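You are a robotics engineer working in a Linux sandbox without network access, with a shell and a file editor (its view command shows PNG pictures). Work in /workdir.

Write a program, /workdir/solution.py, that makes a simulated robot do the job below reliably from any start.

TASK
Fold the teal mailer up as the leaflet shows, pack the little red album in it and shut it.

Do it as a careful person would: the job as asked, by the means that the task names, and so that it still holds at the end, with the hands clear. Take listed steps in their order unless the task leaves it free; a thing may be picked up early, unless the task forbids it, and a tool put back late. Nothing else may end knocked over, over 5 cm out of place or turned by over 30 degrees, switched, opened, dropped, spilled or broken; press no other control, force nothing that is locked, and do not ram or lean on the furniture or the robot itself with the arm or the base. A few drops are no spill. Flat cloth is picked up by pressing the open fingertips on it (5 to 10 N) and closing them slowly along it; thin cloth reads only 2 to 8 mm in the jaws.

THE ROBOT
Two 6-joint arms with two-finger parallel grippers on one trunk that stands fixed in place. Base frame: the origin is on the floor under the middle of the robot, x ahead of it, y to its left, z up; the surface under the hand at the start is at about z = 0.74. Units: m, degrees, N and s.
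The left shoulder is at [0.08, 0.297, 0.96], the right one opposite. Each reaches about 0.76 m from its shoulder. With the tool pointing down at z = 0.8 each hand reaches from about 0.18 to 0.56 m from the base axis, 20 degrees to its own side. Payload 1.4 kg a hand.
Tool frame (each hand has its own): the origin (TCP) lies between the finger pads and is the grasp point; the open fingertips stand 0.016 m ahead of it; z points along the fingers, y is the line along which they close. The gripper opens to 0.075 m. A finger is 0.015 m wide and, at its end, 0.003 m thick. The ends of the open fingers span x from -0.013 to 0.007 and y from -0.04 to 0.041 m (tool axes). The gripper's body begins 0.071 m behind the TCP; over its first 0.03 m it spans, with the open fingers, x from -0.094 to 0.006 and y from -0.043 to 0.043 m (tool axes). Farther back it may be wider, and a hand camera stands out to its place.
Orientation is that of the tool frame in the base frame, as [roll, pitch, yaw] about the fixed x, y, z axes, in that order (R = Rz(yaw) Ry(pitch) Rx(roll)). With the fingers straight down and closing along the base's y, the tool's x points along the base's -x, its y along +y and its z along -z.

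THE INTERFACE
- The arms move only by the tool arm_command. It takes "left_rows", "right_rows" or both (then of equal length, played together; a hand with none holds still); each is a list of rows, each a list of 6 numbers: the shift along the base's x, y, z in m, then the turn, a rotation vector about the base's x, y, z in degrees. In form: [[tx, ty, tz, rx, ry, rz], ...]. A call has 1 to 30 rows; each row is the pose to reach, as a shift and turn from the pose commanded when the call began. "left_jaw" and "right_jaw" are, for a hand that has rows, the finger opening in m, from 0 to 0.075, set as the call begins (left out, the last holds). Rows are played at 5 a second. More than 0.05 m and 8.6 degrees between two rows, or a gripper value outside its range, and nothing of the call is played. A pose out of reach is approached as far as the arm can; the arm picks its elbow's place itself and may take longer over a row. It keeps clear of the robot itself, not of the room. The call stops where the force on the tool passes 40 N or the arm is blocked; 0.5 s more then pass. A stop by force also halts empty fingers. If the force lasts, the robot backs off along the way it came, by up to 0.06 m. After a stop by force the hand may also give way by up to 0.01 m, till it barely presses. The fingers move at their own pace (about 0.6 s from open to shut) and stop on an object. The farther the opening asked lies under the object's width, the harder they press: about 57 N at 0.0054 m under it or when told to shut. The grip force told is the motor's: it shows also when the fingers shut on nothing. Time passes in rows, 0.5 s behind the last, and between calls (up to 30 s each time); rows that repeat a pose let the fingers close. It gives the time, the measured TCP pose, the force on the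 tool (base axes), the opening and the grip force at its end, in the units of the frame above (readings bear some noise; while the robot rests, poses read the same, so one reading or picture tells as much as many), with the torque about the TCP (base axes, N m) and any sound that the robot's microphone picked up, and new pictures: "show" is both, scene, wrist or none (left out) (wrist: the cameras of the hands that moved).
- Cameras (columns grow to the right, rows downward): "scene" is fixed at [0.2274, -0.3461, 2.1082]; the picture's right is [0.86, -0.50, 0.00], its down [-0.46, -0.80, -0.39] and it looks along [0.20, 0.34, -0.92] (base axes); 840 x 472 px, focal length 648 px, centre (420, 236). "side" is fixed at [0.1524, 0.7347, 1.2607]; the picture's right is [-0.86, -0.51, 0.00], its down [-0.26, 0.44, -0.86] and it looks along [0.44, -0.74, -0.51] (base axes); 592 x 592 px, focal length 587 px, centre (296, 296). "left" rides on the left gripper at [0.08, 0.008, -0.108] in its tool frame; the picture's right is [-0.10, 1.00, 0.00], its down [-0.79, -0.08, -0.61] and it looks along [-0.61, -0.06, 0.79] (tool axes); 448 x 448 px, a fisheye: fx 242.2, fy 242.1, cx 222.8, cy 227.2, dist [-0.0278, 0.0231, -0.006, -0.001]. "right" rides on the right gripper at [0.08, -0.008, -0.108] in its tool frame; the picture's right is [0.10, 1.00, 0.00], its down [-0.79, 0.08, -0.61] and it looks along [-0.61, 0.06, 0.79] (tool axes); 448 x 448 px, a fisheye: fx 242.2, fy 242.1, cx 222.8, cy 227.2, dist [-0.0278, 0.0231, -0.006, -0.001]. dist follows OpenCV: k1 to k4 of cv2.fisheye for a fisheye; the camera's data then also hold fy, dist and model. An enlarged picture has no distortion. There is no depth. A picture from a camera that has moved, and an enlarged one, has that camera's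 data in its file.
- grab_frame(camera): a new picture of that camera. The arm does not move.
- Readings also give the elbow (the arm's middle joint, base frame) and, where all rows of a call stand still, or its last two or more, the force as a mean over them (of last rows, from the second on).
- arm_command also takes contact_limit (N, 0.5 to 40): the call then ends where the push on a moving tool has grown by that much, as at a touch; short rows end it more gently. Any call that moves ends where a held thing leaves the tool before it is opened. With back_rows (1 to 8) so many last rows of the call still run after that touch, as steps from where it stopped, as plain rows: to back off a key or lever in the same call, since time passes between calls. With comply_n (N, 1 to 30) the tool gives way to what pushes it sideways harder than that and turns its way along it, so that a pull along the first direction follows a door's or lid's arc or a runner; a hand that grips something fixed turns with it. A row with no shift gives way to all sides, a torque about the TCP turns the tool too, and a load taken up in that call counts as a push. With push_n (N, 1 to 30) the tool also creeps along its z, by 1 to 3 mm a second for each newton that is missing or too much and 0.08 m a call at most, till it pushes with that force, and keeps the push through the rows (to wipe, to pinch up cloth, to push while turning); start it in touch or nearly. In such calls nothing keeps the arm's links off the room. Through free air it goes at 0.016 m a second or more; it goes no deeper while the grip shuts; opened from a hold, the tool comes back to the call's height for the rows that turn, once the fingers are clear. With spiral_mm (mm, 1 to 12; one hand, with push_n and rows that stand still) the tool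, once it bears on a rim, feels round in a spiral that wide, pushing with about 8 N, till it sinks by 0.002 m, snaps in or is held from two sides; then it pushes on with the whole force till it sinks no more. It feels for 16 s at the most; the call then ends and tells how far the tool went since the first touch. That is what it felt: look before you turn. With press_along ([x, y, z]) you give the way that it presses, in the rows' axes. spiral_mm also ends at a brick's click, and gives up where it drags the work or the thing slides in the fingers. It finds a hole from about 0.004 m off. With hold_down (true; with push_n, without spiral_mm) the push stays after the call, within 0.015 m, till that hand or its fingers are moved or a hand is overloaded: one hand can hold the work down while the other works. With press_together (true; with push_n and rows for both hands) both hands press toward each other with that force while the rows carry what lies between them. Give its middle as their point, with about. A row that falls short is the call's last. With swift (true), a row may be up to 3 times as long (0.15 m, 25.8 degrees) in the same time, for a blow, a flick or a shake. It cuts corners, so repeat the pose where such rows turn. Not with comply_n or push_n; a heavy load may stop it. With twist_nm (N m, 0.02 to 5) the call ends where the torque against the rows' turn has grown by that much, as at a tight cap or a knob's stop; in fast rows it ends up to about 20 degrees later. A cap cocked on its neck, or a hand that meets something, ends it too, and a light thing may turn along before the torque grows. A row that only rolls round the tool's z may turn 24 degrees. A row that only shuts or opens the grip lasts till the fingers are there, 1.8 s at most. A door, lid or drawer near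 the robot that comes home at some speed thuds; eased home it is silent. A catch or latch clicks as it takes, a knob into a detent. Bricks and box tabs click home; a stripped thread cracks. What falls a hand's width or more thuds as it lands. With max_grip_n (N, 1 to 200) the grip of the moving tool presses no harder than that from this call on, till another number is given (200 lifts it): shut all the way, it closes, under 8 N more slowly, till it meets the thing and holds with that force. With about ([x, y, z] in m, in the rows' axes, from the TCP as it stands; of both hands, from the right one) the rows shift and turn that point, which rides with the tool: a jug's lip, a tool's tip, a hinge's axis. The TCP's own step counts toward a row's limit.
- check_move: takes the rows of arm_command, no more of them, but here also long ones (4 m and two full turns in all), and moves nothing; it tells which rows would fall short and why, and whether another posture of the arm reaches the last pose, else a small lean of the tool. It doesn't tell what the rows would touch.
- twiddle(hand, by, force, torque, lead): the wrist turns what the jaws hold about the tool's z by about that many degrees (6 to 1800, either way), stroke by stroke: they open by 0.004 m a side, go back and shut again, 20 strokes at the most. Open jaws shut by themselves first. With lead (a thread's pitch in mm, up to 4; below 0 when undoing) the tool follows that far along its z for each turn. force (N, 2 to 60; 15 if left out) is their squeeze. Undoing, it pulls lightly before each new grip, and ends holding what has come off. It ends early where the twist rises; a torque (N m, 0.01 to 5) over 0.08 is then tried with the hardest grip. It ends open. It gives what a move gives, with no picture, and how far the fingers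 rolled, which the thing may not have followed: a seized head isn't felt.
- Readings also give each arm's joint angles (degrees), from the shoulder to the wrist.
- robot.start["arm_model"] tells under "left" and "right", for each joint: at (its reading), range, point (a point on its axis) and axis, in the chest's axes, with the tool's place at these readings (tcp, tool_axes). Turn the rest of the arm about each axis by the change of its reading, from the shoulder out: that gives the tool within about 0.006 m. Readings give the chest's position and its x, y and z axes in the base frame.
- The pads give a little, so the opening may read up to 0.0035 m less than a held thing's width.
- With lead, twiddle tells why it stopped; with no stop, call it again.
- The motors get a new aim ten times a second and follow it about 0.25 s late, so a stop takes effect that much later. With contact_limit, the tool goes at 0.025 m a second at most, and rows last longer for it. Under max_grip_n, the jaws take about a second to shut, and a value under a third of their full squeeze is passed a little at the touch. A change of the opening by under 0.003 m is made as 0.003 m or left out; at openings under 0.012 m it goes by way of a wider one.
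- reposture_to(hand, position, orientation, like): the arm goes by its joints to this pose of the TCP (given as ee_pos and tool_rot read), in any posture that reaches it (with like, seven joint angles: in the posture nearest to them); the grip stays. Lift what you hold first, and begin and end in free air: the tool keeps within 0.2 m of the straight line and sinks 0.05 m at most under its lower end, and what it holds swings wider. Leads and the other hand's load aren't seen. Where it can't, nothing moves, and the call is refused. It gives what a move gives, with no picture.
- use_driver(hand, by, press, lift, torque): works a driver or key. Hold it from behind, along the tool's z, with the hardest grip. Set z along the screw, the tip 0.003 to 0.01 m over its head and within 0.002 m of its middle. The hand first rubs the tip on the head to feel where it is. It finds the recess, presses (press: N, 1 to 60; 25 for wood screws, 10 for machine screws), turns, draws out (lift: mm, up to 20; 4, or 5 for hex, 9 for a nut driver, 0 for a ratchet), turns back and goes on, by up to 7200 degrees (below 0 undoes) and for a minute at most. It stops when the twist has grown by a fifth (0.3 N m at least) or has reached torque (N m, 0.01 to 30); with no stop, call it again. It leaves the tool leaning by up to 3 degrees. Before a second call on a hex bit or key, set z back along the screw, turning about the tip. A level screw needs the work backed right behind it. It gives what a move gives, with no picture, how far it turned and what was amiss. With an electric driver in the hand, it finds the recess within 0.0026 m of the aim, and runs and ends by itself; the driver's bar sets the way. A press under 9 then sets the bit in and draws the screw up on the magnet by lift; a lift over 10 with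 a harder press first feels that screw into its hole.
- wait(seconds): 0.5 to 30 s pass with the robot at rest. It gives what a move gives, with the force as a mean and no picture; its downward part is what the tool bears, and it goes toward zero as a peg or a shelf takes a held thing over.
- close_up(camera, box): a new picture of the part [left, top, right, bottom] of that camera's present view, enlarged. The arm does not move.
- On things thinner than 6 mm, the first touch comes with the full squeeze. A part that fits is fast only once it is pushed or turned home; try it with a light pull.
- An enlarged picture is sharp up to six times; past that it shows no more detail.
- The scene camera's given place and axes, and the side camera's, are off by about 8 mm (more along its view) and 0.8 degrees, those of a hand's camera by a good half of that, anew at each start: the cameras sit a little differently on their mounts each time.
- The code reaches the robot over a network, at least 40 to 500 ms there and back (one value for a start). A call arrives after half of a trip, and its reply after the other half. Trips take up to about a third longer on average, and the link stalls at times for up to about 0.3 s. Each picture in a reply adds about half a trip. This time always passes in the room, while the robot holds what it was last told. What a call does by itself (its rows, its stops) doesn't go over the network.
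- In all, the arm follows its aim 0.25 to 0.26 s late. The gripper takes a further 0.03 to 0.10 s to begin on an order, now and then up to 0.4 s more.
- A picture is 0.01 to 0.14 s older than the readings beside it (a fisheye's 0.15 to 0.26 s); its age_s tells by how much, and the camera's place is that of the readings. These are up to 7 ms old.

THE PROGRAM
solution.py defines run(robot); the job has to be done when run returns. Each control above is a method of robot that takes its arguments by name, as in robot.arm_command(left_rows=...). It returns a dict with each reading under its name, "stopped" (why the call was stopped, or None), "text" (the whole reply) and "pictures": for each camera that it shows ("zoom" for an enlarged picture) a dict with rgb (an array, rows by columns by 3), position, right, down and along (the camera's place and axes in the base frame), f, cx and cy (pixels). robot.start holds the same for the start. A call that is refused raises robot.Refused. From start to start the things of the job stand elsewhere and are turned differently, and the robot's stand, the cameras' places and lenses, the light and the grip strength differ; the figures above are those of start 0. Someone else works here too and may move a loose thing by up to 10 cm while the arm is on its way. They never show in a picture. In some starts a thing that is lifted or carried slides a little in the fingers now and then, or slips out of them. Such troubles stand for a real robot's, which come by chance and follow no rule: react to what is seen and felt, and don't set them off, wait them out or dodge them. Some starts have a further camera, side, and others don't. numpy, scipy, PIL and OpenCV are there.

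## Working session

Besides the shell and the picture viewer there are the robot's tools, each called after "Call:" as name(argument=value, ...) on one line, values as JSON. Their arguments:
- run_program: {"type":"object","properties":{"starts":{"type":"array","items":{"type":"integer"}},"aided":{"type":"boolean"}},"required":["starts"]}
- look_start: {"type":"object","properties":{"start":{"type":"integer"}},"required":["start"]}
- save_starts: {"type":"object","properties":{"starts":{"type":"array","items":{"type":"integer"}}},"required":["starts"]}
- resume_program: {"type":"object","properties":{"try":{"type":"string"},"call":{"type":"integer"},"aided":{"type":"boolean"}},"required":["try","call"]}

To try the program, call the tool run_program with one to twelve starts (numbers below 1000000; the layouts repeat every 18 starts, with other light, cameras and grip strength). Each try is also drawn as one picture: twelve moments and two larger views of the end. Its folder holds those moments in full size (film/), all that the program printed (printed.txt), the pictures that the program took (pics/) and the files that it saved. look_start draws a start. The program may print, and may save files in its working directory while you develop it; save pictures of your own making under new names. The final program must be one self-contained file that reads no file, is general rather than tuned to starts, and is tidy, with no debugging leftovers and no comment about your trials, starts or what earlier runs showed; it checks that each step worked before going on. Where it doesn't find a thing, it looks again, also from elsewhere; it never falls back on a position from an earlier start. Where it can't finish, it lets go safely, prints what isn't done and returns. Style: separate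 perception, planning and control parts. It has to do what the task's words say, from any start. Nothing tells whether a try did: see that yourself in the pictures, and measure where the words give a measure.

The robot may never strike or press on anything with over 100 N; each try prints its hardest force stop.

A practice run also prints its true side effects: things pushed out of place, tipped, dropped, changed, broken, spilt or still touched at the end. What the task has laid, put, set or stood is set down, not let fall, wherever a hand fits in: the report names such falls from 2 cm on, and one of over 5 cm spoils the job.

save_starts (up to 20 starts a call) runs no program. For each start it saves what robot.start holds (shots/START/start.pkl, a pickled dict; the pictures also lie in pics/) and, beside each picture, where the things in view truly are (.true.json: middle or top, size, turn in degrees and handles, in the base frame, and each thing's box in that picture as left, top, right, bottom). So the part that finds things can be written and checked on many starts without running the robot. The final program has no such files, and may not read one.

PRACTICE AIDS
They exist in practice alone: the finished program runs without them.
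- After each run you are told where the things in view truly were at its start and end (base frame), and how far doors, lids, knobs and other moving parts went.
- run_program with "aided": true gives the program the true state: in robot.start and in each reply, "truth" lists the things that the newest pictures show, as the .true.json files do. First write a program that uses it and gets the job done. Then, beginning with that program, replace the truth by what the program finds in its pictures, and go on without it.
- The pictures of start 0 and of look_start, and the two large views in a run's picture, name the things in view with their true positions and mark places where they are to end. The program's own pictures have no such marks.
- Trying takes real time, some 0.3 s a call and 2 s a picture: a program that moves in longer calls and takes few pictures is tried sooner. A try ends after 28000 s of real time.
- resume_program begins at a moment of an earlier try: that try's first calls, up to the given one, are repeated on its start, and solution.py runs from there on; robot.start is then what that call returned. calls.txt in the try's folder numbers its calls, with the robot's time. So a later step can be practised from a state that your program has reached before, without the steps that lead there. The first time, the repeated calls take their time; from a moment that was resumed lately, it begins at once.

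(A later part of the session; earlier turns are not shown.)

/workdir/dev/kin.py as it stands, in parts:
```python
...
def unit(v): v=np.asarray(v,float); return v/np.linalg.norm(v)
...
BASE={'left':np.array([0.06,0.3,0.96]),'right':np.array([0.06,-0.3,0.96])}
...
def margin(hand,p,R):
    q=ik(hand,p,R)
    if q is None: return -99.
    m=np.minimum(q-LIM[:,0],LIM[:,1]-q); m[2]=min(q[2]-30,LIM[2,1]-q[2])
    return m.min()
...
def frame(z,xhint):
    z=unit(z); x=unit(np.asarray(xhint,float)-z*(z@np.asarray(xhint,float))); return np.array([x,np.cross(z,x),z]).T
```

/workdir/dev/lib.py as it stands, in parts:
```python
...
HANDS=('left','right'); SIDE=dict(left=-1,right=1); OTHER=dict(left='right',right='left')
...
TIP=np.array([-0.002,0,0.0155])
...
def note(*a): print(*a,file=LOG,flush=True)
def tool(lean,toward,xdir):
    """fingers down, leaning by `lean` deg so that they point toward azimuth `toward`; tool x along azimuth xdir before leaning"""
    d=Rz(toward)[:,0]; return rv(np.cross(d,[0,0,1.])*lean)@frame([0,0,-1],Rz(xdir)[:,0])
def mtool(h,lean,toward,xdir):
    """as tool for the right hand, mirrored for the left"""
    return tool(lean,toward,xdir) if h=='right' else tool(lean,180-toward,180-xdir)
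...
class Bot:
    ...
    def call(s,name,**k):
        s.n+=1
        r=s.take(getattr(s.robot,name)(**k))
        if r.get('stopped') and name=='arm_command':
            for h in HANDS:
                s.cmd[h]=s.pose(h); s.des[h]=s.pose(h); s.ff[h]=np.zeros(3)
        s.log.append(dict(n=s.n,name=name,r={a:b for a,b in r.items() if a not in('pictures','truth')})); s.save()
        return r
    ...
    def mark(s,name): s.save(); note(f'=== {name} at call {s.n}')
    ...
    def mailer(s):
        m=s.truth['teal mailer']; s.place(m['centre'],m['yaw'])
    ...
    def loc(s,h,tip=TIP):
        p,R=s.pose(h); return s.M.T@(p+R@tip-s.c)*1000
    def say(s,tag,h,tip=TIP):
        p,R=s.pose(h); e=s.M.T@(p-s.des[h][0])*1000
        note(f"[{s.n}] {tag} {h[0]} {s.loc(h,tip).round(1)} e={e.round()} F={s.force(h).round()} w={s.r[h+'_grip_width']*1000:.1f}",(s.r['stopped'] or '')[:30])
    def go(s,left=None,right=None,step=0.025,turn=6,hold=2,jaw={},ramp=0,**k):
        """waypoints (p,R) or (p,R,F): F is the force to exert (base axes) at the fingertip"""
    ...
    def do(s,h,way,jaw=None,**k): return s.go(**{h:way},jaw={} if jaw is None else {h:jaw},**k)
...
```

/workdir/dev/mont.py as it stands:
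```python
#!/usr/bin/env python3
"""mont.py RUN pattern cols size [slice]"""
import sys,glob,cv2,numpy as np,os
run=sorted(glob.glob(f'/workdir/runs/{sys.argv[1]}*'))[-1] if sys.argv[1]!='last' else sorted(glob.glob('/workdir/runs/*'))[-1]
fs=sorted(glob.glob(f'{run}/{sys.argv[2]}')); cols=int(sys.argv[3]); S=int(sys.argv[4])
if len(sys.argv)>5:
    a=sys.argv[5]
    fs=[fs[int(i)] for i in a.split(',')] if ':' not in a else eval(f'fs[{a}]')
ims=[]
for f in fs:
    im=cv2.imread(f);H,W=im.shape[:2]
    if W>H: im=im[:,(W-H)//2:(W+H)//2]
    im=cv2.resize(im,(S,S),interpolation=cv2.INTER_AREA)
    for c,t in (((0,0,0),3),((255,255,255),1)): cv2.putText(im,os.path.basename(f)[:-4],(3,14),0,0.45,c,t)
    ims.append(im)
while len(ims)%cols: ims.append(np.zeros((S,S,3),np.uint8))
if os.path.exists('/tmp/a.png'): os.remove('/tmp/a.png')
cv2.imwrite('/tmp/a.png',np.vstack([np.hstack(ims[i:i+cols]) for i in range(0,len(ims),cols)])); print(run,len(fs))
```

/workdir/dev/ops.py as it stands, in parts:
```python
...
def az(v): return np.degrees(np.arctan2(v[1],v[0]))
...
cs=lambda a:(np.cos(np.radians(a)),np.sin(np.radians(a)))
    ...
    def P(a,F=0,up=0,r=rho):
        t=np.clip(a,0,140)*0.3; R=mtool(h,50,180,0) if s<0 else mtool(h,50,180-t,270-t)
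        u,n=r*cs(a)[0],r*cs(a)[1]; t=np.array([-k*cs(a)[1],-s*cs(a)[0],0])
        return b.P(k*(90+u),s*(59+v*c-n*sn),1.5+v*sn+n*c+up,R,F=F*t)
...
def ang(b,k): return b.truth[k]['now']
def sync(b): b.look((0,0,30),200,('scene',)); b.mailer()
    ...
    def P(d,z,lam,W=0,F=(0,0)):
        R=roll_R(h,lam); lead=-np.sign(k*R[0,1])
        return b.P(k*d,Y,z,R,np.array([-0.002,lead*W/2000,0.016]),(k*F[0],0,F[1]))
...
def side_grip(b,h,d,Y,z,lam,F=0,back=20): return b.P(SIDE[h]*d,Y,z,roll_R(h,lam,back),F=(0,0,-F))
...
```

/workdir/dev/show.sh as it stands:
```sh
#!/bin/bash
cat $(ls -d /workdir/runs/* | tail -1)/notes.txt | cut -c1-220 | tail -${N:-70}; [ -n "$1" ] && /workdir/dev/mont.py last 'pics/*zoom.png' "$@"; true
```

Call:
resume_program(try="047_start14", call=164, aided=true)

```text
start 14: the program ran to its end; ended at 529 s after 49 calls; force stops 0; side effects: swap box left side is still touched; swap box left inner is still touched; picture: runs/048_start14/film.png
truly, at the start (base frame, m): teal mailer middle [0.43, 0.047, 0.741], turned -79.0 degrees; little red album middle [0.632, -0.148, 0.751], turned -163.0 degrees; teal mailer inside top [0.434, 0.048, 0.743], turned -79.0 degrees; teal mailer left front ear middle [0.326, 0.145, 0.741], turned to -0.0 degrees (shut 90.0, open 0.0); teal mailer front wall middle [0.347, 0.031, 0.741], turned to 0.0 degrees (shut 90.0, open 0.0); teal mailer left outer wall middle [0.408, 0.165, 0.741], turned to -0.0 degrees (shut 90.0, open 0.0); teal mailer left wall top middle [0.402, 0.194, 0.741], turned to 0.0 degrees (shut 90.0, open 0.0); teal mailer left inner wall middle [0.397, 0.223, 0.741], turned to 0.0 degrees (shut 90.0, open 0.0); teal mailer right front ear middle [0.369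, -0.083, 0.741], turned to -0.0 degrees (shut 90.0, open 0.0); teal mailer left back ear middle [0.491, 0.177, 0.741], turned to 0.0 degrees (shut 90.0, open 0.0); teal mailer back wall middle [0.515, 0.063, 0.741], turned to -0.0 degrees (shut 90.0, open 0.0); teal mailer right outer wall middle [0.453, -0.071, 0.741], turned to -0.0 degrees (shut 90.0, open 0.0); teal mailer right wall top middle [0.458, -0.1, 0.741], turned to 0.0 degrees (shut 90.0, open 0.0); teal mailer right back ear middle [0.535, -0.051, 0.741], turned to 0.0 degrees (shut 90.0, open 0.0); teal mailer right inner wall middle [0.464, -0.129, 0.741], turned to 0.0 degrees (shut 90.0, open 0.0); teal mailer left lid wing middle [0.579, 0.178, 0.741], turned to 0.0 degrees (shut 90.0, open 0.0)
truly, at the end (base frame, m): teal mailer middle [0.379, 0.05, 0.742], turned -80.0 degrees; little red album middle [0.632, -0.148, 0.751], turned -163.0 degrees; teal mailer inside top [0.383, 0.051, 0.743], turned -80.0 degrees; teal mailer left front ear middle [0.33, 0.133, 0.767], turned to 89.6 degrees (shut 90.0, open 0.0); teal mailer left outer wall middle [0.362, 0.142, 0.768], turned to 89.8 degrees (shut 90.0, open 0.0); teal mailer left inner wall middle [0.363, 0.136, 0.768], turned to 88.2 degrees (shut 90.0, open 0.0); teal mailer left wall top middle [0.363, 0.139, 0.794], turned to 92.4 degrees (shut 90.0, open 0.0); teal mailer right wall top middle [0.395, -0.038, 0.795], turned to 86.0 degrees (shut 90.0, open 0.0); teal mailer right inner wall middle [0.394, -0.035, 0.769], turned to 93.2 degrees (shut 90.0, open 0.0); teal mailer right outer wall middle [0.396, -0.042, 0.768], turned to 89.5 degrees (shut 90.0, open 0.0); teal mailer right front ear middle [0.362, -0.044, 0.767],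 turned to 89.5 degrees (shut 90.0, open 0.0); teal mailer right back ear middle [0.428, -0.032, 0.767], turned to 89.5 degrees (shut 90.0, open 0.0); teal mailer right lid wing middle [0.456, -0.038, 0.853], turned to 0.9 degrees (shut 90.0, open 0.0); teal mailer front wall middle [0.32, 0.04, 0.768], turned to 89.1 degrees (shut 90.0, open 0.0); teal mailer left lid wing middle [0.42, 0.161, 0.853], turned to 1.3 degrees (shut 90.0, open 0.0); teal mailer lid middle [0.438, 0.061, 0.852], turned to 0.2 degrees (shut 90.0, open 0.0)
truly, parts that move: teal mailer left front ear turns from 90 (shut) to 0 (open) degrees: -0 at the start, -0 to 90 on the way, 89.6 at the end; teal mailer front wall turns from 90 (shut) to 0 (open) degrees: 0 at the start, 0 to 89.1 on the way, 89.1 at the end; teal mailer left outer wall turns from 90 (shut) to 0 (open) degrees: -0 at the start, -0 to 90.5 on the way, 89.8 at the end; teal mailer left wall top turns from 90 (shut) to 0 (open) degrees: 0 at the start, 0 to 92.7 on the way, 92.4 at the end; teal mailer left inner wall turns from 90 (shut) to 0 (open) degrees: 0 at the start, 0 to 98.9 on the way, 88.2 at the end; teal mailer right front ear turns from 90 (shut) to 0 (open) degrees: -0 at the start, -12 to 138.8 on the way, 89.5 at the end; teal mailer left back ear turns from 90 (shut) to 0 (open) degrees: 0 at the start, 0 to 90 on the way, 89.6 at the end; teal mailer back wall turns from 90 (shut) to 0 (open) degrees: -0 at the start, -0 to 88.7 on the way, 88.7 at the end
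```

```bash
cd /workdir; dev/show.sh 6 260 1:
```

```text
   ! 168 ["left hand out of reach, approached as far as the arm can: row 3 (row 3: the arm would meet the robot's body; short by 0.015 m and 3.0 degrees)"]
[168] hold l [-94.8 -12.8  21.1] e=[-5. -5. -7.] F=[-1.  1.  8.] w=9.0 
       bw=88 fw=87 lbe=90 lfe=90 liw=88 low=90 lwt=92 rfe=-12 [-2.  1.  3.] 0 1
       bw=88 fw=87 lbe=90 lfe=90 liw=88 low=90 lwt=92 rfe=-12 [-1.  2.  3.] 2 1
=== swapped at call 172
[175] ear r [ 69.4 -32.8  30.2] e=[-1. -5.  2.] F=[ 1.  2. -1.] w=0.0 
       fw=88 lbe=90 lfe=90 liw=88 low=90 lwt=92 rfe=139 [-2.  2.  3.] 1 1
       fw=88 lbe=90 lfe=90 liw=88 low=90 lwt=92 rfe=83 [-2.  2.  3.] 1 1
[181] ear r [62.7 31.3 26.6] e=[-0. -2. -1.] F=[2. 0. 1.] w=0.0 
       bw=88 fw=88 lbe=90 lfe=90 liw=88 low=90 lwt=92 rbe=135 rfe=83 [0. 0. 2.] 0 0
       fw=88 lbe=90 lfe=90 liw=88 low=90 lwt=92 rbe=81 rfe=83 [0. 0. 2.] 0 0
=== right ears at call 184
       bw=88 fw=88 lbe=90 lfe=90 liw=88 low=90 lwt=92 rbe=81 rfe=83 riw=7 row=29 rwt=8 [ 6.  6. 11.] 1 4
       fw=88 lbe=90 lfe=90 liw=88 low=90 lwt=92 rbe=88 rfe=88 riw=5 row=76 rwt=6 [-8. -2.  5.] 1 1
       fw=88 lbe=90 lfe=90 liw=88 low=90 lwt=92 rbe=90 rfe=90 riw=5 row=90 rwt=6 [-1. -2.  2.] -1 0
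=== flap raised at call 194
[195] over r [72.7 -8.6 46.7] e=[-3. -0.  0.] F=[ 2. -3.  2.] w=52.0 
       bw=88 fw=88 lbe=90 lfe=90 liw=88 low=90 lwt=92 rbe=90 rfe=90 riw=10 row=90 rwt=80 [-6. -1.  2.] 0 0
[197] down r [ 72.1 -10.3  34.6] e=[-4. -0.  2.] F=[ 1. -1.  3.] w=45.1 
       bw=88 fw=88 lbe=90 lfe=90 liw=88 low=90 lwt=92 rbe=90 rfe=90 riw=13 row=90 rwt=99 [-4. -0.  2.] 0 0
[200] down r [73.5 -6.7 17.4] e=[-2.  6.  7.] F=[ 2. -2.  4.] w=42.3 
       bw=88 fw=88 lbe=90 lfe=90 liw=88 low=90 lwt=92 rbe=90 rfe=90 riw=41 row=90 rwt=100 [-4. -0.  2.] 0 0
=== straddle at call 201
[202] squeeze r [87.3 -5.5 17.9] e=[-1.  6.  8.] F=[1. 2. 2.] w=8.7 
       bw=88 fw=88 lbe=90 lfe=90 liw=88 low=90 lwt=92 rbe=90 rfe=90 riw=106 row=90 rwt=74 [-6.  0.  2.] 0 0
   ! 205 ['heard: click, click']
[205] lever r [89.8 -7.7 15.9] e=[0. 4. 7.] F=[ 5. -0. 18.] w=14.5 
       bw=89 fw=89 lbe=90 lfe=90 liw=88 low=90 lwt=92 rbe=90 rfe=90 riw=98 row=90 rwt=81 [-3. -0.  2.] 0 0
=== clicked at call 208
[211] top r [ 92.2 -15.9  55.5] e=[ 2. -6. -1.] F=[ 0. -2. 17.] w=0.0 
       fw=89 lbe=90 lfe=90 liw=88 low=90 lwt=92 rbe=90 rfe=90 riw=93 row=90 rwt=86 [-1. -1.  2.] -1 0
=== seated at call 213
/workdir/runs/048_start14 15
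```

View /tmp/a.png

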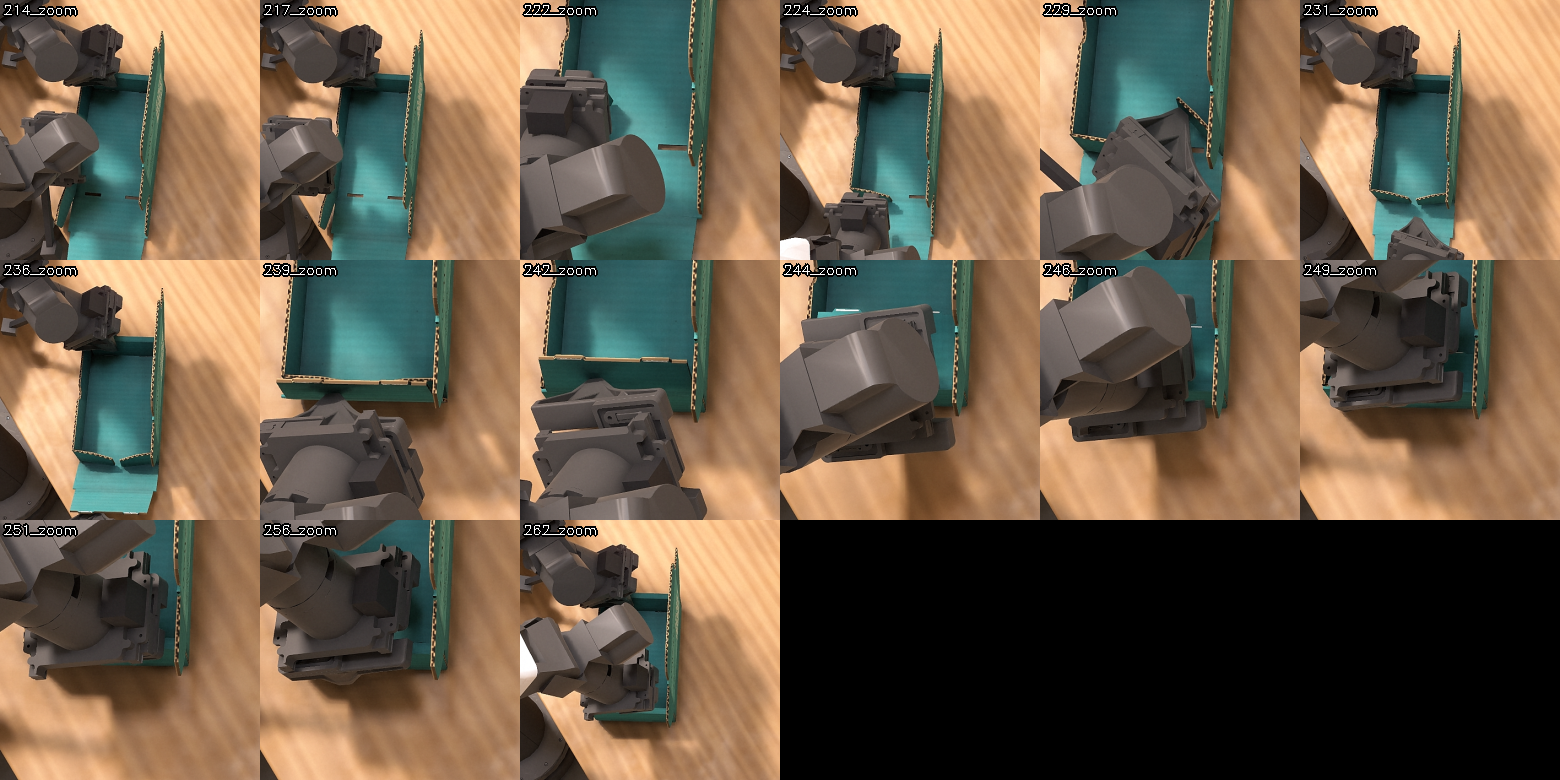

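```bash
cd /workdir; cat dev/kin.py; cat > /tmp/t.py <<'E'
import sys,json,glob; sys.path.insert(0,'/workdir/dev')
from plan import *
h='right'
for lean in (0,15,30,45,60):
    o=[]
    for roll in (0,45,90,110):
        rs=[r for r in np.arange(0.2,0.85,0.005) if margin(h,np.array([BASE[h][0]+r,BASE[h][1],0.765]),tool(lean,0,180+roll))>4]
        o.append((roll,round(min(rs),3),round(max(rs),3)) if rs else None)
    print(lean,*[tuple(map(float,x)) if x else None for x in o])
for st in range(18):
    t=[t for f in glob.glob(f'/workdir/shots/{st}/pics/*.true.json') for t in json.load(open(f))['things'] if 'album' in t['name']][0]
    d=np.array(t['centre'])-BASE[h]; print(st,t['centre'][:2],'r',np.hypot(*d[:2]).round(3),'az',az(d).round(),'long axis rel',round((t['yaw']+90-az(d)+90)%180-90), t['size'])
E
python3 /tmp/t.py
```

```text
import numpy as np
from scipy.spatial.transform import Rotation as Rot
def rpy(a): return Rot.from_euler('xyz',a,degrees=True).as_matrix()
def rv(v): return Rot.from_rotvec(v,degrees=True).as_matrix()
def logR(R): return Rot.from_matrix(R).as_rotvec(degrees=True)
def unit(v): v=np.asarray(v,float); return v/np.linalg.norm(v)
class Model:
    def __init__(s,m,chest=(0,0,0.96)):
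        idx=[0,1,3,4,5,6]
        s.at=np.array(m['at'])[idx]; s.rng=np.array(m['range'])[idx]
        s.pt=np.array(m['point'])[idx]+chest; s.ax=np.array([unit(m['axis'][i]) for i in idx])
        s.tcp=np.array(m['tcp'])+chest
        U,_,V=np.linalg.svd(np.array(m['tool_axes']).T); s.R=U@V
    def fk(s,q,all=False):
        R=np.eye(3);t=np.zeros(3);pts=[];axs=[]
        for i in range(6):
            pts.append(R@s.pt[i]+t);axs.append(R@s.ax[i])
            Ri=rv(s.ax[i]*(q[i]-s.at[i]))
            t=t+R@(s.pt[i]-Ri@s.pt[i]);R=R@Ri
        if all: return R@s.tcp+t,R@s.R,np.array(pts),np.array(axs)
        return R@s.tcp+t,R@s.R

BASE={'left':np.array([0.06,0.3,0.96]),'right':np.array([0.06,-0.3,0.96])}
LIM=np.array([[-140,140],[-88,118],[2,175],[-88,88],[-88,88],[-118,118.]])
def Rz(a): return rv([0,0,a])
def ik(hand,p,R):
    """azimuth, shoulder, elbow, wrist pitch, wrist yaw, roll; None if too far"""
    W=p-R@np.array([0.044,0,0.1662])-BASE[hand]
    psi=np.arctan2(W[1],W[0]); c,s=np.cos(psi),np.sin(psi)
    A=np.array([[c,s,0],[-s,c,0],[0,0,1]]); Rr=A@R; z=Rr[:,2]
    beta=np.arcsin(np.clip(z[1],-1,1)); phi=np.arctan2(z[0],z[2])%(2*np.pi)
    r=np.hypot(W[0],W[1])-0.02-0.0741*np.sin(phi); h=W[2]-0.0741*np.cos(phi)
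    D=np.hypot(r,h); L1,L2=0.264,0.2522
    ce=(D*D-L1*L1-L2*L2)/(2*L1*L2)
    if ce>1: return None
    e=np.arccos(max(ce,-1)); q2=np.arctan2(r,h)-np.arctan2(L2*np.sin(e),L1+L2*np.cos(e))
    q4=e+np.radians(13.76); q5=phi-q2-q4
    x0=np.array([np.cos(phi),0,-np.sin(phi)]); y0=np.cross(z,x0)
    roll=np.arctan2(Rr[:,0]@y0,Rr[:,0]@x0)
    return np.degrees([psi,q2,q4,q5,beta,roll])
def margin(hand,p,R):
    q=ik(hand,p,R)
    if q is None: return -99.
    m=np.minimum(q-LIM[:,0],LIM[:,1]-q); m[2]=min(q[2]-30,LIM[2,1]-q[2])
    return m.min()
def fk(hand,q):
    """returns tcp, R, joint points, joint axes"""
    psi,q2,q4,q5,b,ro=np.radians(q)
    c,s=np.cos(psi),np.sin(psi); A=np.array([[c,-s,0],[s,c,0],[0,0,1]])
    d=lambda a:np.array([np.sin(a),0,np.cos(a)])
    S=np.array([0.02,0,0]);E=S+0.264*d(q2);P=E+0.2522*d(q2+q4-np.radians(13.76));phi=q2+q4+q5
    W=P+0.0741*d(phi); Y=np.array([0,1.,0]); z=d(phi)*np.cos(b)+Y*np.sin(b)
    x0=np.array([np.cos(phi),0,-np.sin(phi)]); y0=np.cross(z,x0)
    x=x0*np.cos(ro)+y0*np.sin(ro); R=np.array([x,np.cross(z,x),z]).T
    p=W+R@np.array([0.044,0,0.1662])
    pts=np.array([[0,0,0],S,E,P,W,W])@A.T+BASE[hand]
    axs=np.array([[0,0,1],Y,Y,Y,-x0,z])@A.T
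    return A@p+BASE[hand],A@R,pts,axs
def frame(z,xhint):
    z=unit(z); x=unit(np.asarray(xhint,float)-z*(z@np.asarray(xhint,float))); return np.array([x,np.cross(z,x),z]).T
0 (0.0, 0.2, 0.48) (45.0, 0.2, 0.49) (90.0, 0.2, 0.52) (110.0, 0.2, 0.535)
15 (0.0, 0.2, 0.545) (45.0, 0.2, 0.555) (90.0, 0.2, 0.585) (110.0, 0.2, 0.6)
30 (0.0, 0.2, 0.605) (45.0, 0.21, 0.615) (90.0, 0.235, 0.645) (110.0, 0.25, 0.655)
45 (0.0, 0.265, 0.665) (45.0, 0.27, 0.675) (90.0, 0.285, 0.695) (110.0, 0.295, 0.705)
60 (0.0, 0.32, 0.71) (45.0, 0.34, 0.715) (90.0, 0.38, 0.725) (110.0, 0.4, 0.73)
0 [0.526, -0.137] r 0.494 az 19.0 long axis rel 26 [0.056, 0.09, 0.022]
1 [0.543, -0.035] r 0.551 az 29.0 long axis rel 77 [0.056, 0.09, 0.022]
2 [0.642, -0.091] r 0.618 az 20.0 long axis rel -11 [0.056, 0.09, 0.022]
3 [0.428, -0.156] r 0.395 az 21.0 long axis rel -22 [0.056, 0.09, 0.022]
4 [0.632, -0.11] r 0.603 az 18.0 long axis rel -74 [0.056, 0.09, 0.022]
5 [0.686, -0.102] r 0.657 az 18.0 long axis rel 1 [0.056, 0.09, 0.022]
6 [0.742, -0.103] r 0.71 az 16.0 long axis rel -87 [0.056, 0.09, 0.022]
7 [0.427, -0.145] r 0.398 az 23.0 long axis rel 47 [0.056, 0.09, 0.022]
8 [0.653, -0.064] r 0.638 az 22.0 long axis rel 66 [0.056, 0.09, 0.022]
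9 [0.377, -0.146] r 0.352 az 26.0 long axis rel -10 [0.056, 0.09, 0.022]
10 [0.571, -0.074] r 0.559 az 24.0 long axis rel 83 [0.056, 0.09, 0.022]
11 [0.438, -0.213] r 0.388 az 13.0 long axis rel -33 [0.056, 0.09, 0.022]
12 [0.63, -0.173] r 0.584 az 13.0 long axis rel -60 [0.056, 0.09, 0.022]
13 [0.497, -0.177] r 0.454 az 16.0 long axis rel -4 [0.056, 0.09, 0.022]
14 [0.632, -0.148] r 0.592 az 15.0 long axis rel -88 [0.056, 0.09, 0.022]
15 [0.551, -0.06] r 0.547 az 26.0 long axis rel 44 [0.056, 0.09, 0.022]
16 [0.651, -0.02] r 0.654 az 25.0 long axis rel -4 [0.056, 0.09, 0.022]
17 [0.368, -0.132] r 0.351 az 29.0 long axis rel -89 [0.056, 0.09, 0.022]
```

```bash
cd /workdir; cat >> dev/ops.py <<'E'
def album(b):
    t=b.truth['little red album']; return np.array(t['centre'][:2]),t['yaw']
def slide_album(b,to):
    h='right'; c,_=album(b)
    def pose(c,z,F=(0,0,0)):
        d=c-BASE[h][:2]; a=az(d); R=tool(lean,a,a+180); return np.array([*c,0.74+z/1000])-R@TIP,R,np.array(F,float)
    r=max(np.linalg.norm(x-BASE[h][:2]) for x in (c,np.array(to))); lean=np.interp(r,[0.46,0.70],[10,62])
    b.do(h,pose(c,70),jaw=0.0,turn=8); b.do(h,[pose(c,22),pose(c,22,(0,0,-6))],step=0.012); b.say('on album',h)
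    b.do(h,pose(np.array(to),22,(*(2.5*unit(to-c)),-6)),step=0.012); b.do(h,[pose(np.array(to),22),pose(np.array(to),90)],step=0.015)
    b.call('grab_frame',camera='scene'); note('   album',album(b))
def pack(b):
    h='right'; c,yaw=album(b)
    R=max((tool(0,0,yaw+s) for s in (90,-90)),key=lambda R:margin(h,np.array([*c,0.76]),R))
    G=lambda z:(np.array([*c,0.74+z/1000])-R@TIP,R)
    b.do(h,G(70),jaw=0.075,turn=8); b.do(h,G(6),step=0.012); b.do(h,G(6),jaw=0.0,hold=6,max_grip_n=25); b.say('album',h)
    z=b.loc(h)[2]; Q=lambda z,F=0:b.P(0,-3,z,tool(0,0,0),F=(0,0,-F))
    b.do(h,[G(85),Q(85)],turn=8); b.do(h,[Q(z+3),Q(z+3,4)],step=0.012); b.say('down',h)
    b.do(h,Q(z+3),jaw=0.064,hold=3); b.do(h,[Q(75),b.P(120,-60,130,tool(0,0,-20))],max_grip_n=200); sync(b); note('   album',(b.M.T@(b.truth['little red album']['centre']-b.c)*1000).round()); b.mark('packed')
E
cat > solution.py <<'E'
import sys; sys.path.insert(0,'/workdir/dev')
from ops import *
def run(robot):
    b=Bot(robot,('048_start14',213)); b.mailer()
    b.shape=dict(bw=88,fw=88,lbe=90,lfe=90,low=90,lwt=90,liw=90,rfe=90,rbe=90,row=90,rwt=90,riw=90)
    h='left'; G=lambda z,F=0:side_grip(b,h,90,-8,z,-2,F,back=40)
    b.do(h,G(28),jaw=0.04,hold=3); b.do(h,[G(75),b.P(-220,-20,130,tool(0,0,-90))],hold=0)
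    b.do('right',b.P(150,-20,110,tool(10,90,-90)),hold=0)
    slide_album(b,np.array([0.48,-0.14])); pack(b)
E
dev/dry.py 14
```

```text
FAIL reach right after call 221: [232. 175.  89.] q=None
```

Call:
resume_program(try="048_start14", call=213, aided=true)

```text
start 14: the program ran to its end; ended at 569 s after 16 calls; force stops 0; side effects: swap box right roll is still touched; picture: runs/049_start14/film.png
truly, at the start (base frame, m): teal mailer middle [0.43, 0.047, 0.741], turned -79.0 degrees; little red album middle [0.632, -0.148, 0.751], turned -163.0 degrees; teal mailer inside top [0.434, 0.048, 0.743], turned -79.0 degrees; teal mailer left front ear middle [0.326, 0.145, 0.741], turned to -0.0 degrees (shut 90.0, open 0.0); teal mailer front wall middle [0.347, 0.031, 0.741], turned to 0.0 degrees (shut 90.0, open 0.0); teal mailer left outer wall middle [0.408, 0.165, 0.741], turned to -0.0 degrees (shut 90.0, open 0.0); teal mailer left wall top middle [0.402, 0.194, 0.741], turned to 0.0 degrees (shut 90.0, open 0.0); teal mailer left inner wall middle [0.397, 0.223, 0.741], turned to 0.0 degrees (shut 90.0, open 0.0); teal mailer right front ear middle [0.369, -0.083, 0.741], turned to -0.0 degrees (shut 90.0, open 0.0); teal mailer left back ear middle [0.491, 0.177, 0.741], turned to 0.0 degrees (shut 90.0, open 0.0); teal mailer back wall middle [0.515, 0.063, 0.741], turned to -0.0 degrees (shut 90.0, open 0.0); teal mailer right outer wall middle [0.453, -0.071, 0.741], turned to -0.0 degrees (shut 90.0, open 0.0); teal mailer right wall top middle [0.458, -0.1, 0.741], turned to 0.0 degrees (shut 90.0, open 0.0); teal mailer right back ear middle [0.535, -0.051, 0.741], turned to 0.0 degrees (shut 90.0, open 0.0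); teal mailer right inner wall middle [0.464, -0.129, 0.741], turned to 0.0 degrees (shut 90.0, open 0.0); teal mailer left lid wing middle [0.579, 0.178, 0.741], turned to 0.0 degrees (shut 90.0, open 0.0)
truly, at the end (base frame, m): teal mailer middle [0.245, 0.139, 0.742], turned -113.0 degrees; little red album middle [0.376, 0.059, 0.751], turned 10.0 degrees; teal mailer inside top [0.248, 0.137, 0.743], turned -113.0 degrees; teal mailer left lid wing middle [0.335, 0.21, 0.854], turned to -1.4 degrees (shut 90.0, open 0.0); teal mailer left wall top middle [0.28, 0.222, 0.795], turned to 90.8 degrees (shut 90.0, open 0.0); teal mailer right lid wing middle [0.255, 0.024, 0.854], turned to 0.9 degrees (shut 90.0, open 0.0); teal mailer left outer wall middle [0.281, 0.225, 0.768], turned to 89.5 degrees (shut 90.0, open 0.0); teal mailer left inner wall middle [0.278, 0.219, 0.769], turned to 88.4 degrees (shut 90.0, open 0.0); teal mailer tuck flap middle [0.291, 0.119, 0.932], turned to 0.5 degrees (shut 90.0, open 0.0); teal mailer lid middle [0.295, 0.117, 0.852], turned to 1.5 degrees (shut 90.0, open 0.0); teal mailer left front ear middle [0.249, 0.235, 0.767], turned to 89.5 degrees (shut 90.0, open 0.0); teal mailer back wall middle [0.298, 0.116, 0.769], turned to 91.1 degrees (shut 90.0, open 0.0); teal mailer right back ear middle [0.239, 0.043, 0.767], turned to 89.5 degrees (shut 90.0, open 0.0); teal mailer right wall top middle [0.209, 0.056, 0.795], turned to 87.6 degrees (shut 90.0, open 0.0); teal mailer front wall middle [0.19, 0.162, 0.768], turned to 89.4 degrees (shut 90.0, open 0.0); teal mailer right outer wall middle [0.208, 0.053, 0.768], turned to 89.5 degrees (shut 90.0, open 0.0)
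truly, parts that move: teal mailer left front ear turns from 90 (shut) to 0 (open) degrees: -0 at the start, -0 to 90 on the way, 89.5 at the end; teal mailer front wall turns from 90 (shut) to 0 (open) degrees: 0 at the start, 0 to 89.4 on the way, 89.4 at the end; teal mailer left outer wall turns from 90 (shut) to 0 (open) degrees: -0 at the start, -0 to 90.4 on the way, 89.5 at the end; teal mailer left wall top turns from 90 (shut) to 0 (open) degrees: 0 at the start, 0 to 92.5 on the way, 90.8 at the end; teal mailer left inner wall turns from 90 (shut) to 0 (open) degrees: 0 at the start, 0 to 88.5 on the way, 88.4 at the end; teal mailer right front ear turns from 90 (shut) to 0 (open) degrees: -0 at the start, -12 to 138.8 on the way, 89.5 at the end; teal mailer left back ear turns from 90 (shut) to 0 (open) degrees: 0 at the start, 0 to 90 on the way, 89.5 at the end; teal mailer back wall turns from 90 (shut) to 0 (open) degrees: -0 at the start, -0 to 91.4 on the way, 91.1 at the end
```

```bash
cd /workdir; dev/show.sh 2 500 0:
```

```text
[218] on album r [239.8 208.5  19.3] e=[ 1. -6. -2.] F=[-0. -2. 12.] w=0.0 
   album (array([ 0.484, -0.145]), -158.0)
[224] album r [210.4  68.    3.7] e=[ 0. -1. -2.] F=[-1.  2.  3.] w=55.9 
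[226] down r [-2.  -3.5  8. ] e=[-2. -0.  1.] F=[ 1. -0.  8.] w=55.9 
       bw=91 fw=89 lbe=90 lfe=90 liw=88 low=90 lwt=91 l=2 rbe=90 rwt=88 [-111. -117.    2.] -33 0
   album [ 22. 152.  11.]
=== packed at call 229
/workdir/runs/049_start14 2
```

View /tmp/a.png

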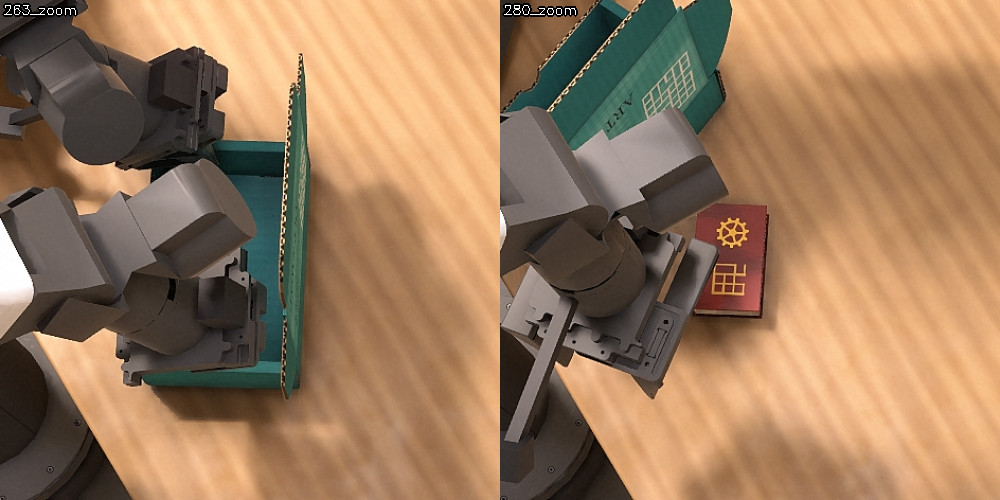

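```bash
cd /workdir; python3 - <<'E'
s=open('dev/ops.py').read()
s=s.replace("b.do(h,[G(85),Q(85)],turn=8)","b.do(h,[G(85),b.P(220,-10,85,tool(0,0,0)),Q(85)],turn=8)").replace("b.P(120,-60,130,tool(0,0,-20))]","b.P(200,-20,110,tool(0,0,-20))]")
s=s.replace("b.call('grab_frame',camera='scene'); note","b.call('grab_frame',camera='scene')\n    if hasattr(b.robot,'dry'): b.truth['little red album']['centre']=[*to,0.75]\n    note")
open('dev/ops.py','w').write(s)
E
dev/dry.py 14
```

```text
call 222: {'r:rlw': 6}
call 223: {'r:rlw': 0}
call 224: {'r:rlw': 0}
call 225: {'r:rlw': 1}
call 226: {'r:tf': 2, 'r:l': 3, 'r:llw': 3}
call 227: {'r:l': 3, 'r:tf': 2, 'r:llw': 3}
call 228: {'r:tf': 2, 'r:l': 3}
dry ok 229 calls
```

Call:
resume_program(try="048_start14", call=213, aided=true)

```text
start 14: the program ran to its end; ended at 573 s after 17 calls; force stops 0; side effects: none; picture: runs/050_start14/film.png
truly, at the start (base frame, m): teal mailer middle [0.43, 0.047, 0.741], turned -79.0 degrees; little red album middle [0.632, -0.148, 0.751], turned -163.0 degrees; teal mailer inside top [0.434, 0.048, 0.743], turned -79.0 degrees; teal mailer left front ear middle [0.326, 0.145, 0.741], turned to -0.0 degrees (shut 90.0, open 0.0); teal mailer front wall middle [0.347, 0.031, 0.741], turned to 0.0 degrees (shut 90.0, open 0.0); teal mailer left outer wall middle [0.408, 0.165, 0.741], turned to -0.0 degrees (shut 90.0, open 0.0); teal mailer left wall top middle [0.402, 0.194, 0.741], turned to 0.0 degrees (shut 90.0, open 0.0); teal mailer left inner wall middle [0.397, 0.223, 0.741], turned to 0.0 degrees (shut 90.0, open 0.0); teal mailer right front ear middle [0.369, -0.083, 0.741], turned to -0.0 degrees (shut 90.0, open 0.0); teal mailer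 left back ear middle [0.491, 0.177, 0.741], turned to 0.0 degrees (shut 90.0, open 0.0); teal mailer back wall middle [0.515, 0.063, 0.741], turned to -0.0 degrees (shut 90.0, open 0.0); teal mailer right outer wall middle [0.453, -0.071, 0.741], turned to -0.0 degrees (shut 90.0, open 0.0); teal mailer right wall top middle [0.458, -0.1, 0.741], turned to 0.0 degrees (shut 90.0, open 0.0); teal mailer right back ear middle [0.535, -0.051, 0.741], turned to 0.0 degrees (shut 90.0, open 0.0); teal mailer right inner wall middle [0.464, -0.129, 0.741], turned to 0.0 degrees (shut 90.0, open 0.0); teal mailer left lid wing middle [0.579, 0.178, 0.741], turned to 0.0 degrees (shut 90.0, open 0.0)
truly, at the end (base frame, m): teal mailer middle [0.375, 0.052, 0.741], turned -84.0 degrees; little red album middle [0.37, 0.061, 0.754], turned 10.0 degrees; teal mailer inside top [0.379, 0.053, 0.743], turned -84.0 degrees; teal mailer right lid wing middle [0.446, -0.042, 0.853], turned to 0.7 degrees (shut 90.0, open 0.0); teal mailer right wall top middle [0.384, -0.038, 0.795], turned to 86.0 degrees (shut 90.0, open 0.0); teal mailer left lid wing middle [0.425, 0.159, 0.853], turned to 1.3 degrees (shut 90.0, open 0.0); teal mailer right outer wall middle [0.385, -0.041, 0.768], turned to 89.5 degrees (shut 90.0, open 0.0); teal mailer right inner wall middle [0.384, -0.034, 0.769], turned to 93.2 degrees (shut 90.0, open 0.0); teal mailer right back ear middle [0.417, -0.034, 0.767], turned to 89.5 degrees (shut 90.0, open 0.0); teal mailer left wall top middle [0.366, 0.142, 0.794], turned to 90.8 degrees (shut 90.0, open 0.0); teal mailer left outer wall middle [0.366, 0.145, 0.768], turned to 89.5 degrees (shut 90.0, open 0.0); teal mailer left front ear middle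 [0.333, 0.138, 0.767], turned to 89.5 degrees (shut 90.0, open 0.0); teal mailer left inner wall middle [0.366, 0.138, 0.768], turned to 88.4 degrees (shut 90.0, open 0.0); teal mailer lid middle [0.436, 0.058, 0.852], turned to -1.3 degrees (shut 90.0, open 0.0); teal mailer tuck flap middle [0.438, 0.059, 0.932], turned to 0.5 degrees (shut 90.0, open 0.0); teal mailer front wall middle [0.316, 0.046, 0.768], turned to 89.1 degrees (shut 90.0, open 0.0)
truly, parts that move: teal mailer left front ear turns from 90 (shut) to 0 (open) degrees: -0 at the start, -0 to 89.6 on the way, 89.5 at the end; teal mailer front wall turns from 90 (shut) to 0 (open) degrees: 0 at the start, 0 to 89.3 on the way, 89.1 at the end; teal mailer left outer wall turns from 90 (shut) to 0 (open) degrees: -0 at the start, -0 to 89.8 on the way, 89.5 at the end; teal mailer left wall top turns from 90 (shut) to 0 (open) degrees: 0 at the start, 0 to 92.4 on the way, 90.8 at the end; teal mailer left inner wall turns from 90 (shut) to 0 (open) degrees: 0 at the start, 0 to 88.4 on the way, 88.4 at the end; teal mailer right front ear turns from 90 (shut) to 0 (open) degrees: -0 at the start, -0 to 89.5 on the way, 89.5 at the end; teal mailer left back ear turns from 90 (shut) to 0 (open) degrees: 0 at the start, 0 to 0 on the way, 0 at the end; teal mailer back wall turns from 90 (shut) to 0 (open) degrees: -0 at the start, -0 to 89.7 on the way, 89.6 at the end
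```

```bash
cd /workdir; dev/show.sh 2 400 0:
```

```text
[218] on album r [240.3 208.3  19.6] e=[ 1. -6. -2.] F=[-0. -3. 11.] w=0.0 
   album (array([ 0.48, -0.14]), -158.0)
[224] album r [204.   66.3   4.2] e=[-1. -0. -2.] F=[-1. -2.  2.] w=55.9 
[227] down r [ 1.4 -8.7 10.4] e=[ 1. -5.  3.] F=[-1.  2.  9.] w=55.7 
       lfe=90 liw=88 low=90 lwt=91 rbe=90 rfe=90 riw=93 row=90 rwt=86 [-3. -4.  1.] -4 0
   album [-9. -4. 14.]
=== packed at call 230
/workdir/runs/050_start14 2
```

```bash
cd /workdir; cat >> dev/ops.py <<'E'
def lid_axes(l): c,s=cs(l); return np.array([0,59,54.8]),np.array([0,-s,c]),np.array([0,-c,-s])
def wing_pinch(b,h,w,l=0,U=30,V=72,g=55,back=0):
    k=SIDE[h]; o,v,n=lid_axes(l); X=np.array([k,0,0.]); u=X*cs(w)[0]+n*cs(w)[1]; cg,sg=cs(g)
    return b.P(*(o+82*X+V*v+U*u),frame(-cg*v-sg*u,cg*u-sg*v),np.array([0,0,back/1000]))
def twist(b,end=88):
    W=lambda *a,**k:{h:wing_pinch(b,h,*a,**k) for h in HANDS}; look=lambda:b.look((0,20,90),170)
    b.go(**W(0,back=70),jaw=dict(left=0.05,right=0.05),turn=8,hold=0); b.go(**W(0),step=0.015); b.go(**W(0),jaw=dict(left=0,right=0),hold=4); look()
    for h in HANDS: b.say('wing',h)
    b.go(**{h:[wing_pinch(b,h,w) for w in np.linspace(0,end,7)[1:]] for h in HANDS},turn=7); b.call('wait',seconds=8); look()
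    b.go(**{h:[wing_pinch(b,h,w) for w in np.linspace(end,48,4)[1:]] for h in HANDS},turn=8,hold=0)
    b.go(**W(48),jaw=dict(left=0.03,right=0.03),hold=2); b.go(**W(48,back=60)); look(); b.mailer(); b.mark('twisted')
def wing_push(b,h,w,l=0,U=30,V=70,F=0):
    k=SIDE[h]; o,v,n=lid_axes(l); X=np.array([k,0,0.]); u=X*cs(w)[0]+n*cs(w)[1]; t=-X*cs(w)[1]+n*cs(w)[0]
    return b.P(*(o+82*X+V*v+U*u-4*t),mtool(h,55,180,270),F=F*t)
def wings_in(b,end=52):
    look=lambda:b.look((0,20,70),170)
    b.go(**{h:wing_push(b,h,20,U=75) for h in HANDS},jaw=dict(left=0,right=0),turn=8,hold=0)
    b.go(**{h:[wing_push(b,h,10,U=42)]+[wing_push(b,h,w,F=w/60) for w in (30,50,70,88,102)] for h in HANDS},step=0.01); look()
    b.go(**{h:[wing_push(b,h,102,l,F=2) for l in np.linspace(0,end,6)[1:]] for h in HANDS},step=0.01); look()
    b.go(**{h:wing_push(b,h,20,end,U=60,V=90) for h in HANDS},step=0.015); look(); b.mailer(); b.mark('wings in')
def tuck_push(b,t,l,s,F=0,x=0):
    o,v,n=lid_axes(l); d=v*cs(t)[0]+n*cs(t)[1]; m=-v*cs(t)[1]+n*cs(t)[0]
    return b.P(*(o+114.4*v+s*d-4*m+[x,0,0]),tool(45,120,-30),F=F*m)
def backstop(b):
    R=tool(5,-90,180); b.do('left',[b.P(-150,75,110,R),b.P(-10,85,90,R),b.P(-10,80,30,R),b.P(-10,70,30,R)],turn=8)
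def tuck_in(b,l):
    h='right'; look=lambda:b.look((0,-20,70),130)
    p,R,_=tuck_push(b,-40,l,36); b.do(h,[(p+b.M@[0.12,0,0.02],R),(p,R)],turn=8,hold=0)
    b.do(h,[tuck_push(b,t,l,34,max(0,t)/40) for t in (-10,15,40)],step=0.008); look()
    b.do(h,[tuck_push(b,t,l,32,t/40) for t in (60,80)],step=0.008); look()
    b.do(h,[tuck_push(b,t,l,30,3) for t in (100,118)],step=0.008); look(); b.mark('tuck folded')
    b.do(h,[tuck_push(b,115,a,28,3) for a in np.linspace(l,77,4)[1:]],step=0.008); b.say('tuck',h); look()
    b.do(h,b.P(0,-95,85,tool(45,120,-30))); look(); b.mark('tuck in')
E
cat > solution.py <<'E'
import sys; sys.path.insert(0,'/workdir/dev')
from ops import *
def run(robot):
    b=Bot(robot,('050_start14',230)); b.mailer()
    b.shape=dict(bw=90,fw=89,lbe=90,lfe=90,low=90,lwt=90,liw=90,rfe=90,rbe=90,row=90,rwt=90,riw=90)
    twist(b); b.shape.update(llw=48,rlw=48); wings_in(b)
    l=52 if hasattr(robot,'dry') else ang(b,'lid'); b.shape.update(llw=90,rlw=90,l=l); backstop(b); tuck_in(b,l)
E
dev/dry.py 14
```

```text
call 233: {'l:llw': 4, 'r:rlw': 4}
call 236: {'l:llw': 5, 'r:rlw': 5}
call 246: {'l:llw': 3, 'r:rlw': 3}
call 249: {'l:llw': 1, 'r:rlw': 1}
call 256: hands 12 
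call 260: {'r:tf': 1}
call 263: {'r:tf': 1}
call 266: {'r:tf': 0}
call 269: {'r:tf': 2}
dry ok 271 calls
```

Call:
resume_program(try="050_start14", call=230, aided=true)

```text
start 14: the program ran to its end; ended at 634 s after 41 calls; force stops 0; side effects: none; picture: runs/051_start14/film.png
truly, at the start (base frame, m): teal mailer middle [0.43, 0.047, 0.741], turned -79.0 degrees; little red album middle [0.632, -0.148, 0.751], turned -163.0 degrees; teal mailer inside top [0.434, 0.048, 0.743], turned -79.0 degrees; teal mailer left front ear middle [0.326, 0.145, 0.741], turned to -0.0 degrees (shut 90.0, open 0.0); teal mailer front wall middle [0.347, 0.031, 0.741], turned to 0.0 degrees (shut 90.0, open 0.0); teal mailer left outer wall middle [0.408, 0.165, 0.741], turned to -0.0 degrees (shut 90.0, open 0.0); teal mailer left wall top middle [0.402, 0.194, 0.741], turned to 0.0 degrees (shut 90.0, open 0.0); teal mailer left inner wall middle [0.397, 0.223, 0.741], turned to 0.0 degrees (shut 90.0, open 0.0); teal mailer right front ear middle [0.369, -0.083, 0.741], turned to -0.0 degrees (shut 90.0, open 0.0); teal mailer left back ear middle [0.491, 0.177, 0.741], turned to 0.0 degrees (shut 90.0, open 0.0); teal mailer back wall middle [0.515, 0.063, 0.741], turned to -0.0 degrees (shut 90.0, open 0.0); teal mailer right outer wall middle [0.453, -0.071, 0.741], turned to -0.0 degrees (shut 90.0, open 0.0); teal mailer right wall top middle [0.458, -0.1, 0.741], turned to 0.0 degrees (shut 90.0, open 0.0); teal mailer right back ear middle [0.535, -0.051, 0.741], turned to 0.0 degrees (shut 90.0, open 0.0); teal mailer right inner wall middle [0.464, -0.129, 0.741], turned to 0.0 degrees (shut 90.0, open 0.0); teal mailer left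 lid wing middle [0.579, 0.178, 0.741], turned to 0.0 degrees (shut 90.0, open 0.0)
truly, at the end (base frame, m): teal mailer middle [0.281, 0.048, 0.741], turned -105.0 degrees; little red album middle [0.279, 0.059, 0.754], turned -11.0 degrees; teal mailer inside top [0.285, 0.047, 0.743], turned -105.0 degrees; teal mailer back wall middle [0.338, 0.033, 0.768], turned to 91.0 degrees (shut 90.0, open 0.0); teal mailer lid middle [0.335, 0.034, 0.852], turned to 1.6 degrees (shut 90.0, open 0.0); teal mailer front wall middle [0.224, 0.064, 0.768], turned to 89.4 degrees (shut 90.0, open 0.0); teal mailer left lid wing middle [0.344, 0.128, 0.853], turned to 54.1 degrees (shut 90.0, open 0.0); teal mailer left inner wall middle [0.304, 0.132, 0.768], turned to 88.4 degrees (shut 90.0, open 0.0); teal mailer left wall top middle [0.305, 0.135, 0.794], turned to 90.8 degrees (shut 90.0, open 0.0); teal mailer right back ear middle [0.289, -0.047, 0.766], turned to 89.5 degrees (shut 90.0, open 0.0); teal mailer left outer wall middle [0.306, 0.139, 0.768], turned to 89.5 degrees (shut 90.0, open 0.0); teal mailer right lid wing middle [0.296, -0.054, 0.853], turned to 47.4 degrees (shut 90.0, open 0.0); teal mailer right inner wall middle [0.258, -0.035, 0.769], turned to 93.2 degrees (shut 90.0, open 0.0); teal mailer right wall top middle [0.257, -0.039, 0.795], turned to 86.0 degrees (shut 90.0, open 0.0); teal mailer right outer wall middle [0.256, -0.042, 0.768], turned to 89.5 degrees (shut 90.0, open 0.0); teal mailer tuck flap middle [0.331, 0.035, 0.932], turned to 0.5 degrees (shut 90.0, open 0.0)
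truly, parts that move: teal mailer left front ear turns from 90 (shut) to 0 (open) degrees: -0 at the start, -0 to 89.6 on the way, 89.5 at the end; teal mailer front wall turns from 90 (shut) to 0 (open) degrees: 0 at the start, 0 to 89.4 on the way, 89.4 at the end; teal mailer left outer wall turns from 90 (shut) to 0 (open) degrees: -0 at the start, -0 to 89.8 on the way, 89.5 at the end; teal mailer left wall top turns from 90 (shut) to 0 (open) degrees: 0 at the start, 0 to 92.4 on the way, 90.8 at the end; teal mailer left inner wall turns from 90 (shut) to 0 (open) degrees: 0 at the start, 0 to 88.4 on the way, 88.4 at the end; teal mailer right front ear turns from 90 (shut) to 0 (open) degrees: -0 at the start, -0 to 89.5 on the way, 89.5 at the end; teal mailer left back ear turns from 90 (shut) to 0 (open) degrees: 0 at the start, 0 to 0 on the way, 0 at the end; teal mailer back wall turns from 90 (shut) to 0 (open) degrees: -0 at the start, -0 to 91.1 on the way, 91 at the end
```

```bash
cd /workdir; dev/show.sh 6 260 1: | sed -E 's/ (l|r)(be|fe|iw|ow|wt)=[0-9]+//g'
```

```text
       llw=5 rlw=-3 [-3.  3.  2.] -4 0
[235] wing l [-90.4  69.8 125.1] e=[ 7. 11.  5.] F=[-1. -2.  1.] w=2.3 
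[235] wing r [ 98.7  55.5 117.5] e=[ 1. -3. -2.] F=[1. 0. 3.] w=2.1 
       llw=93 rlw=82 [-5. -1.  3.] -4 1
       llw=54 rlw=43 [-6. -2.  1.] -6 0
=== twisted at call 244
       bw=90 llw=54 rlw=47 [  2. -36.   1.] -6 0
       bw=91 llw=56 l=2 rlw=47 [ 14. -73.   1.] -11 0
       bw=91 llw=54 l=2 rlw=47 [ 14. -75.   1.] -12 0
=== wings in at call 254
   ! 256 ['right hand out of reach, approached as far as the arm can: row 16 (row 16: the arm would meet the other arm; short by 0.005 m and 0.0 degrees)']
       bw=91 fw=89 llw=54 l=2 rlw=47 [ -1. -16.   1.] -3 0
       bw=91 fw=89 llw=54 l=2 rlw=47 [ -1. -16.   1.] -3 0
       bw=91 fw=89 llw=54 l=2 rlw=47 [ -1. -16.   1.] -3 0
=== tuck folded at call 265
   ! 266 ["right hand out of reach, approached as far as the arm can: row 1 (row 1: the arm would meet the robot's body; short by 0.006 m and 1.0 degrees)"]
[266] tuck r [ 12.7 -33.4  94.8] e=[12. 17. 42.] F=[ 0. -0.  0.] w=0.0 
       bw=91 fw=89 llw=54 l=2 rlw=47 [ -1. -16.   1.] -3 0
       bw=91 fw=89 llw=54 l=2 rlw=47 [ -1. -16.   1.] -3 0
=== tuck in at call 271
/workdir/runs/051_start14 22
```

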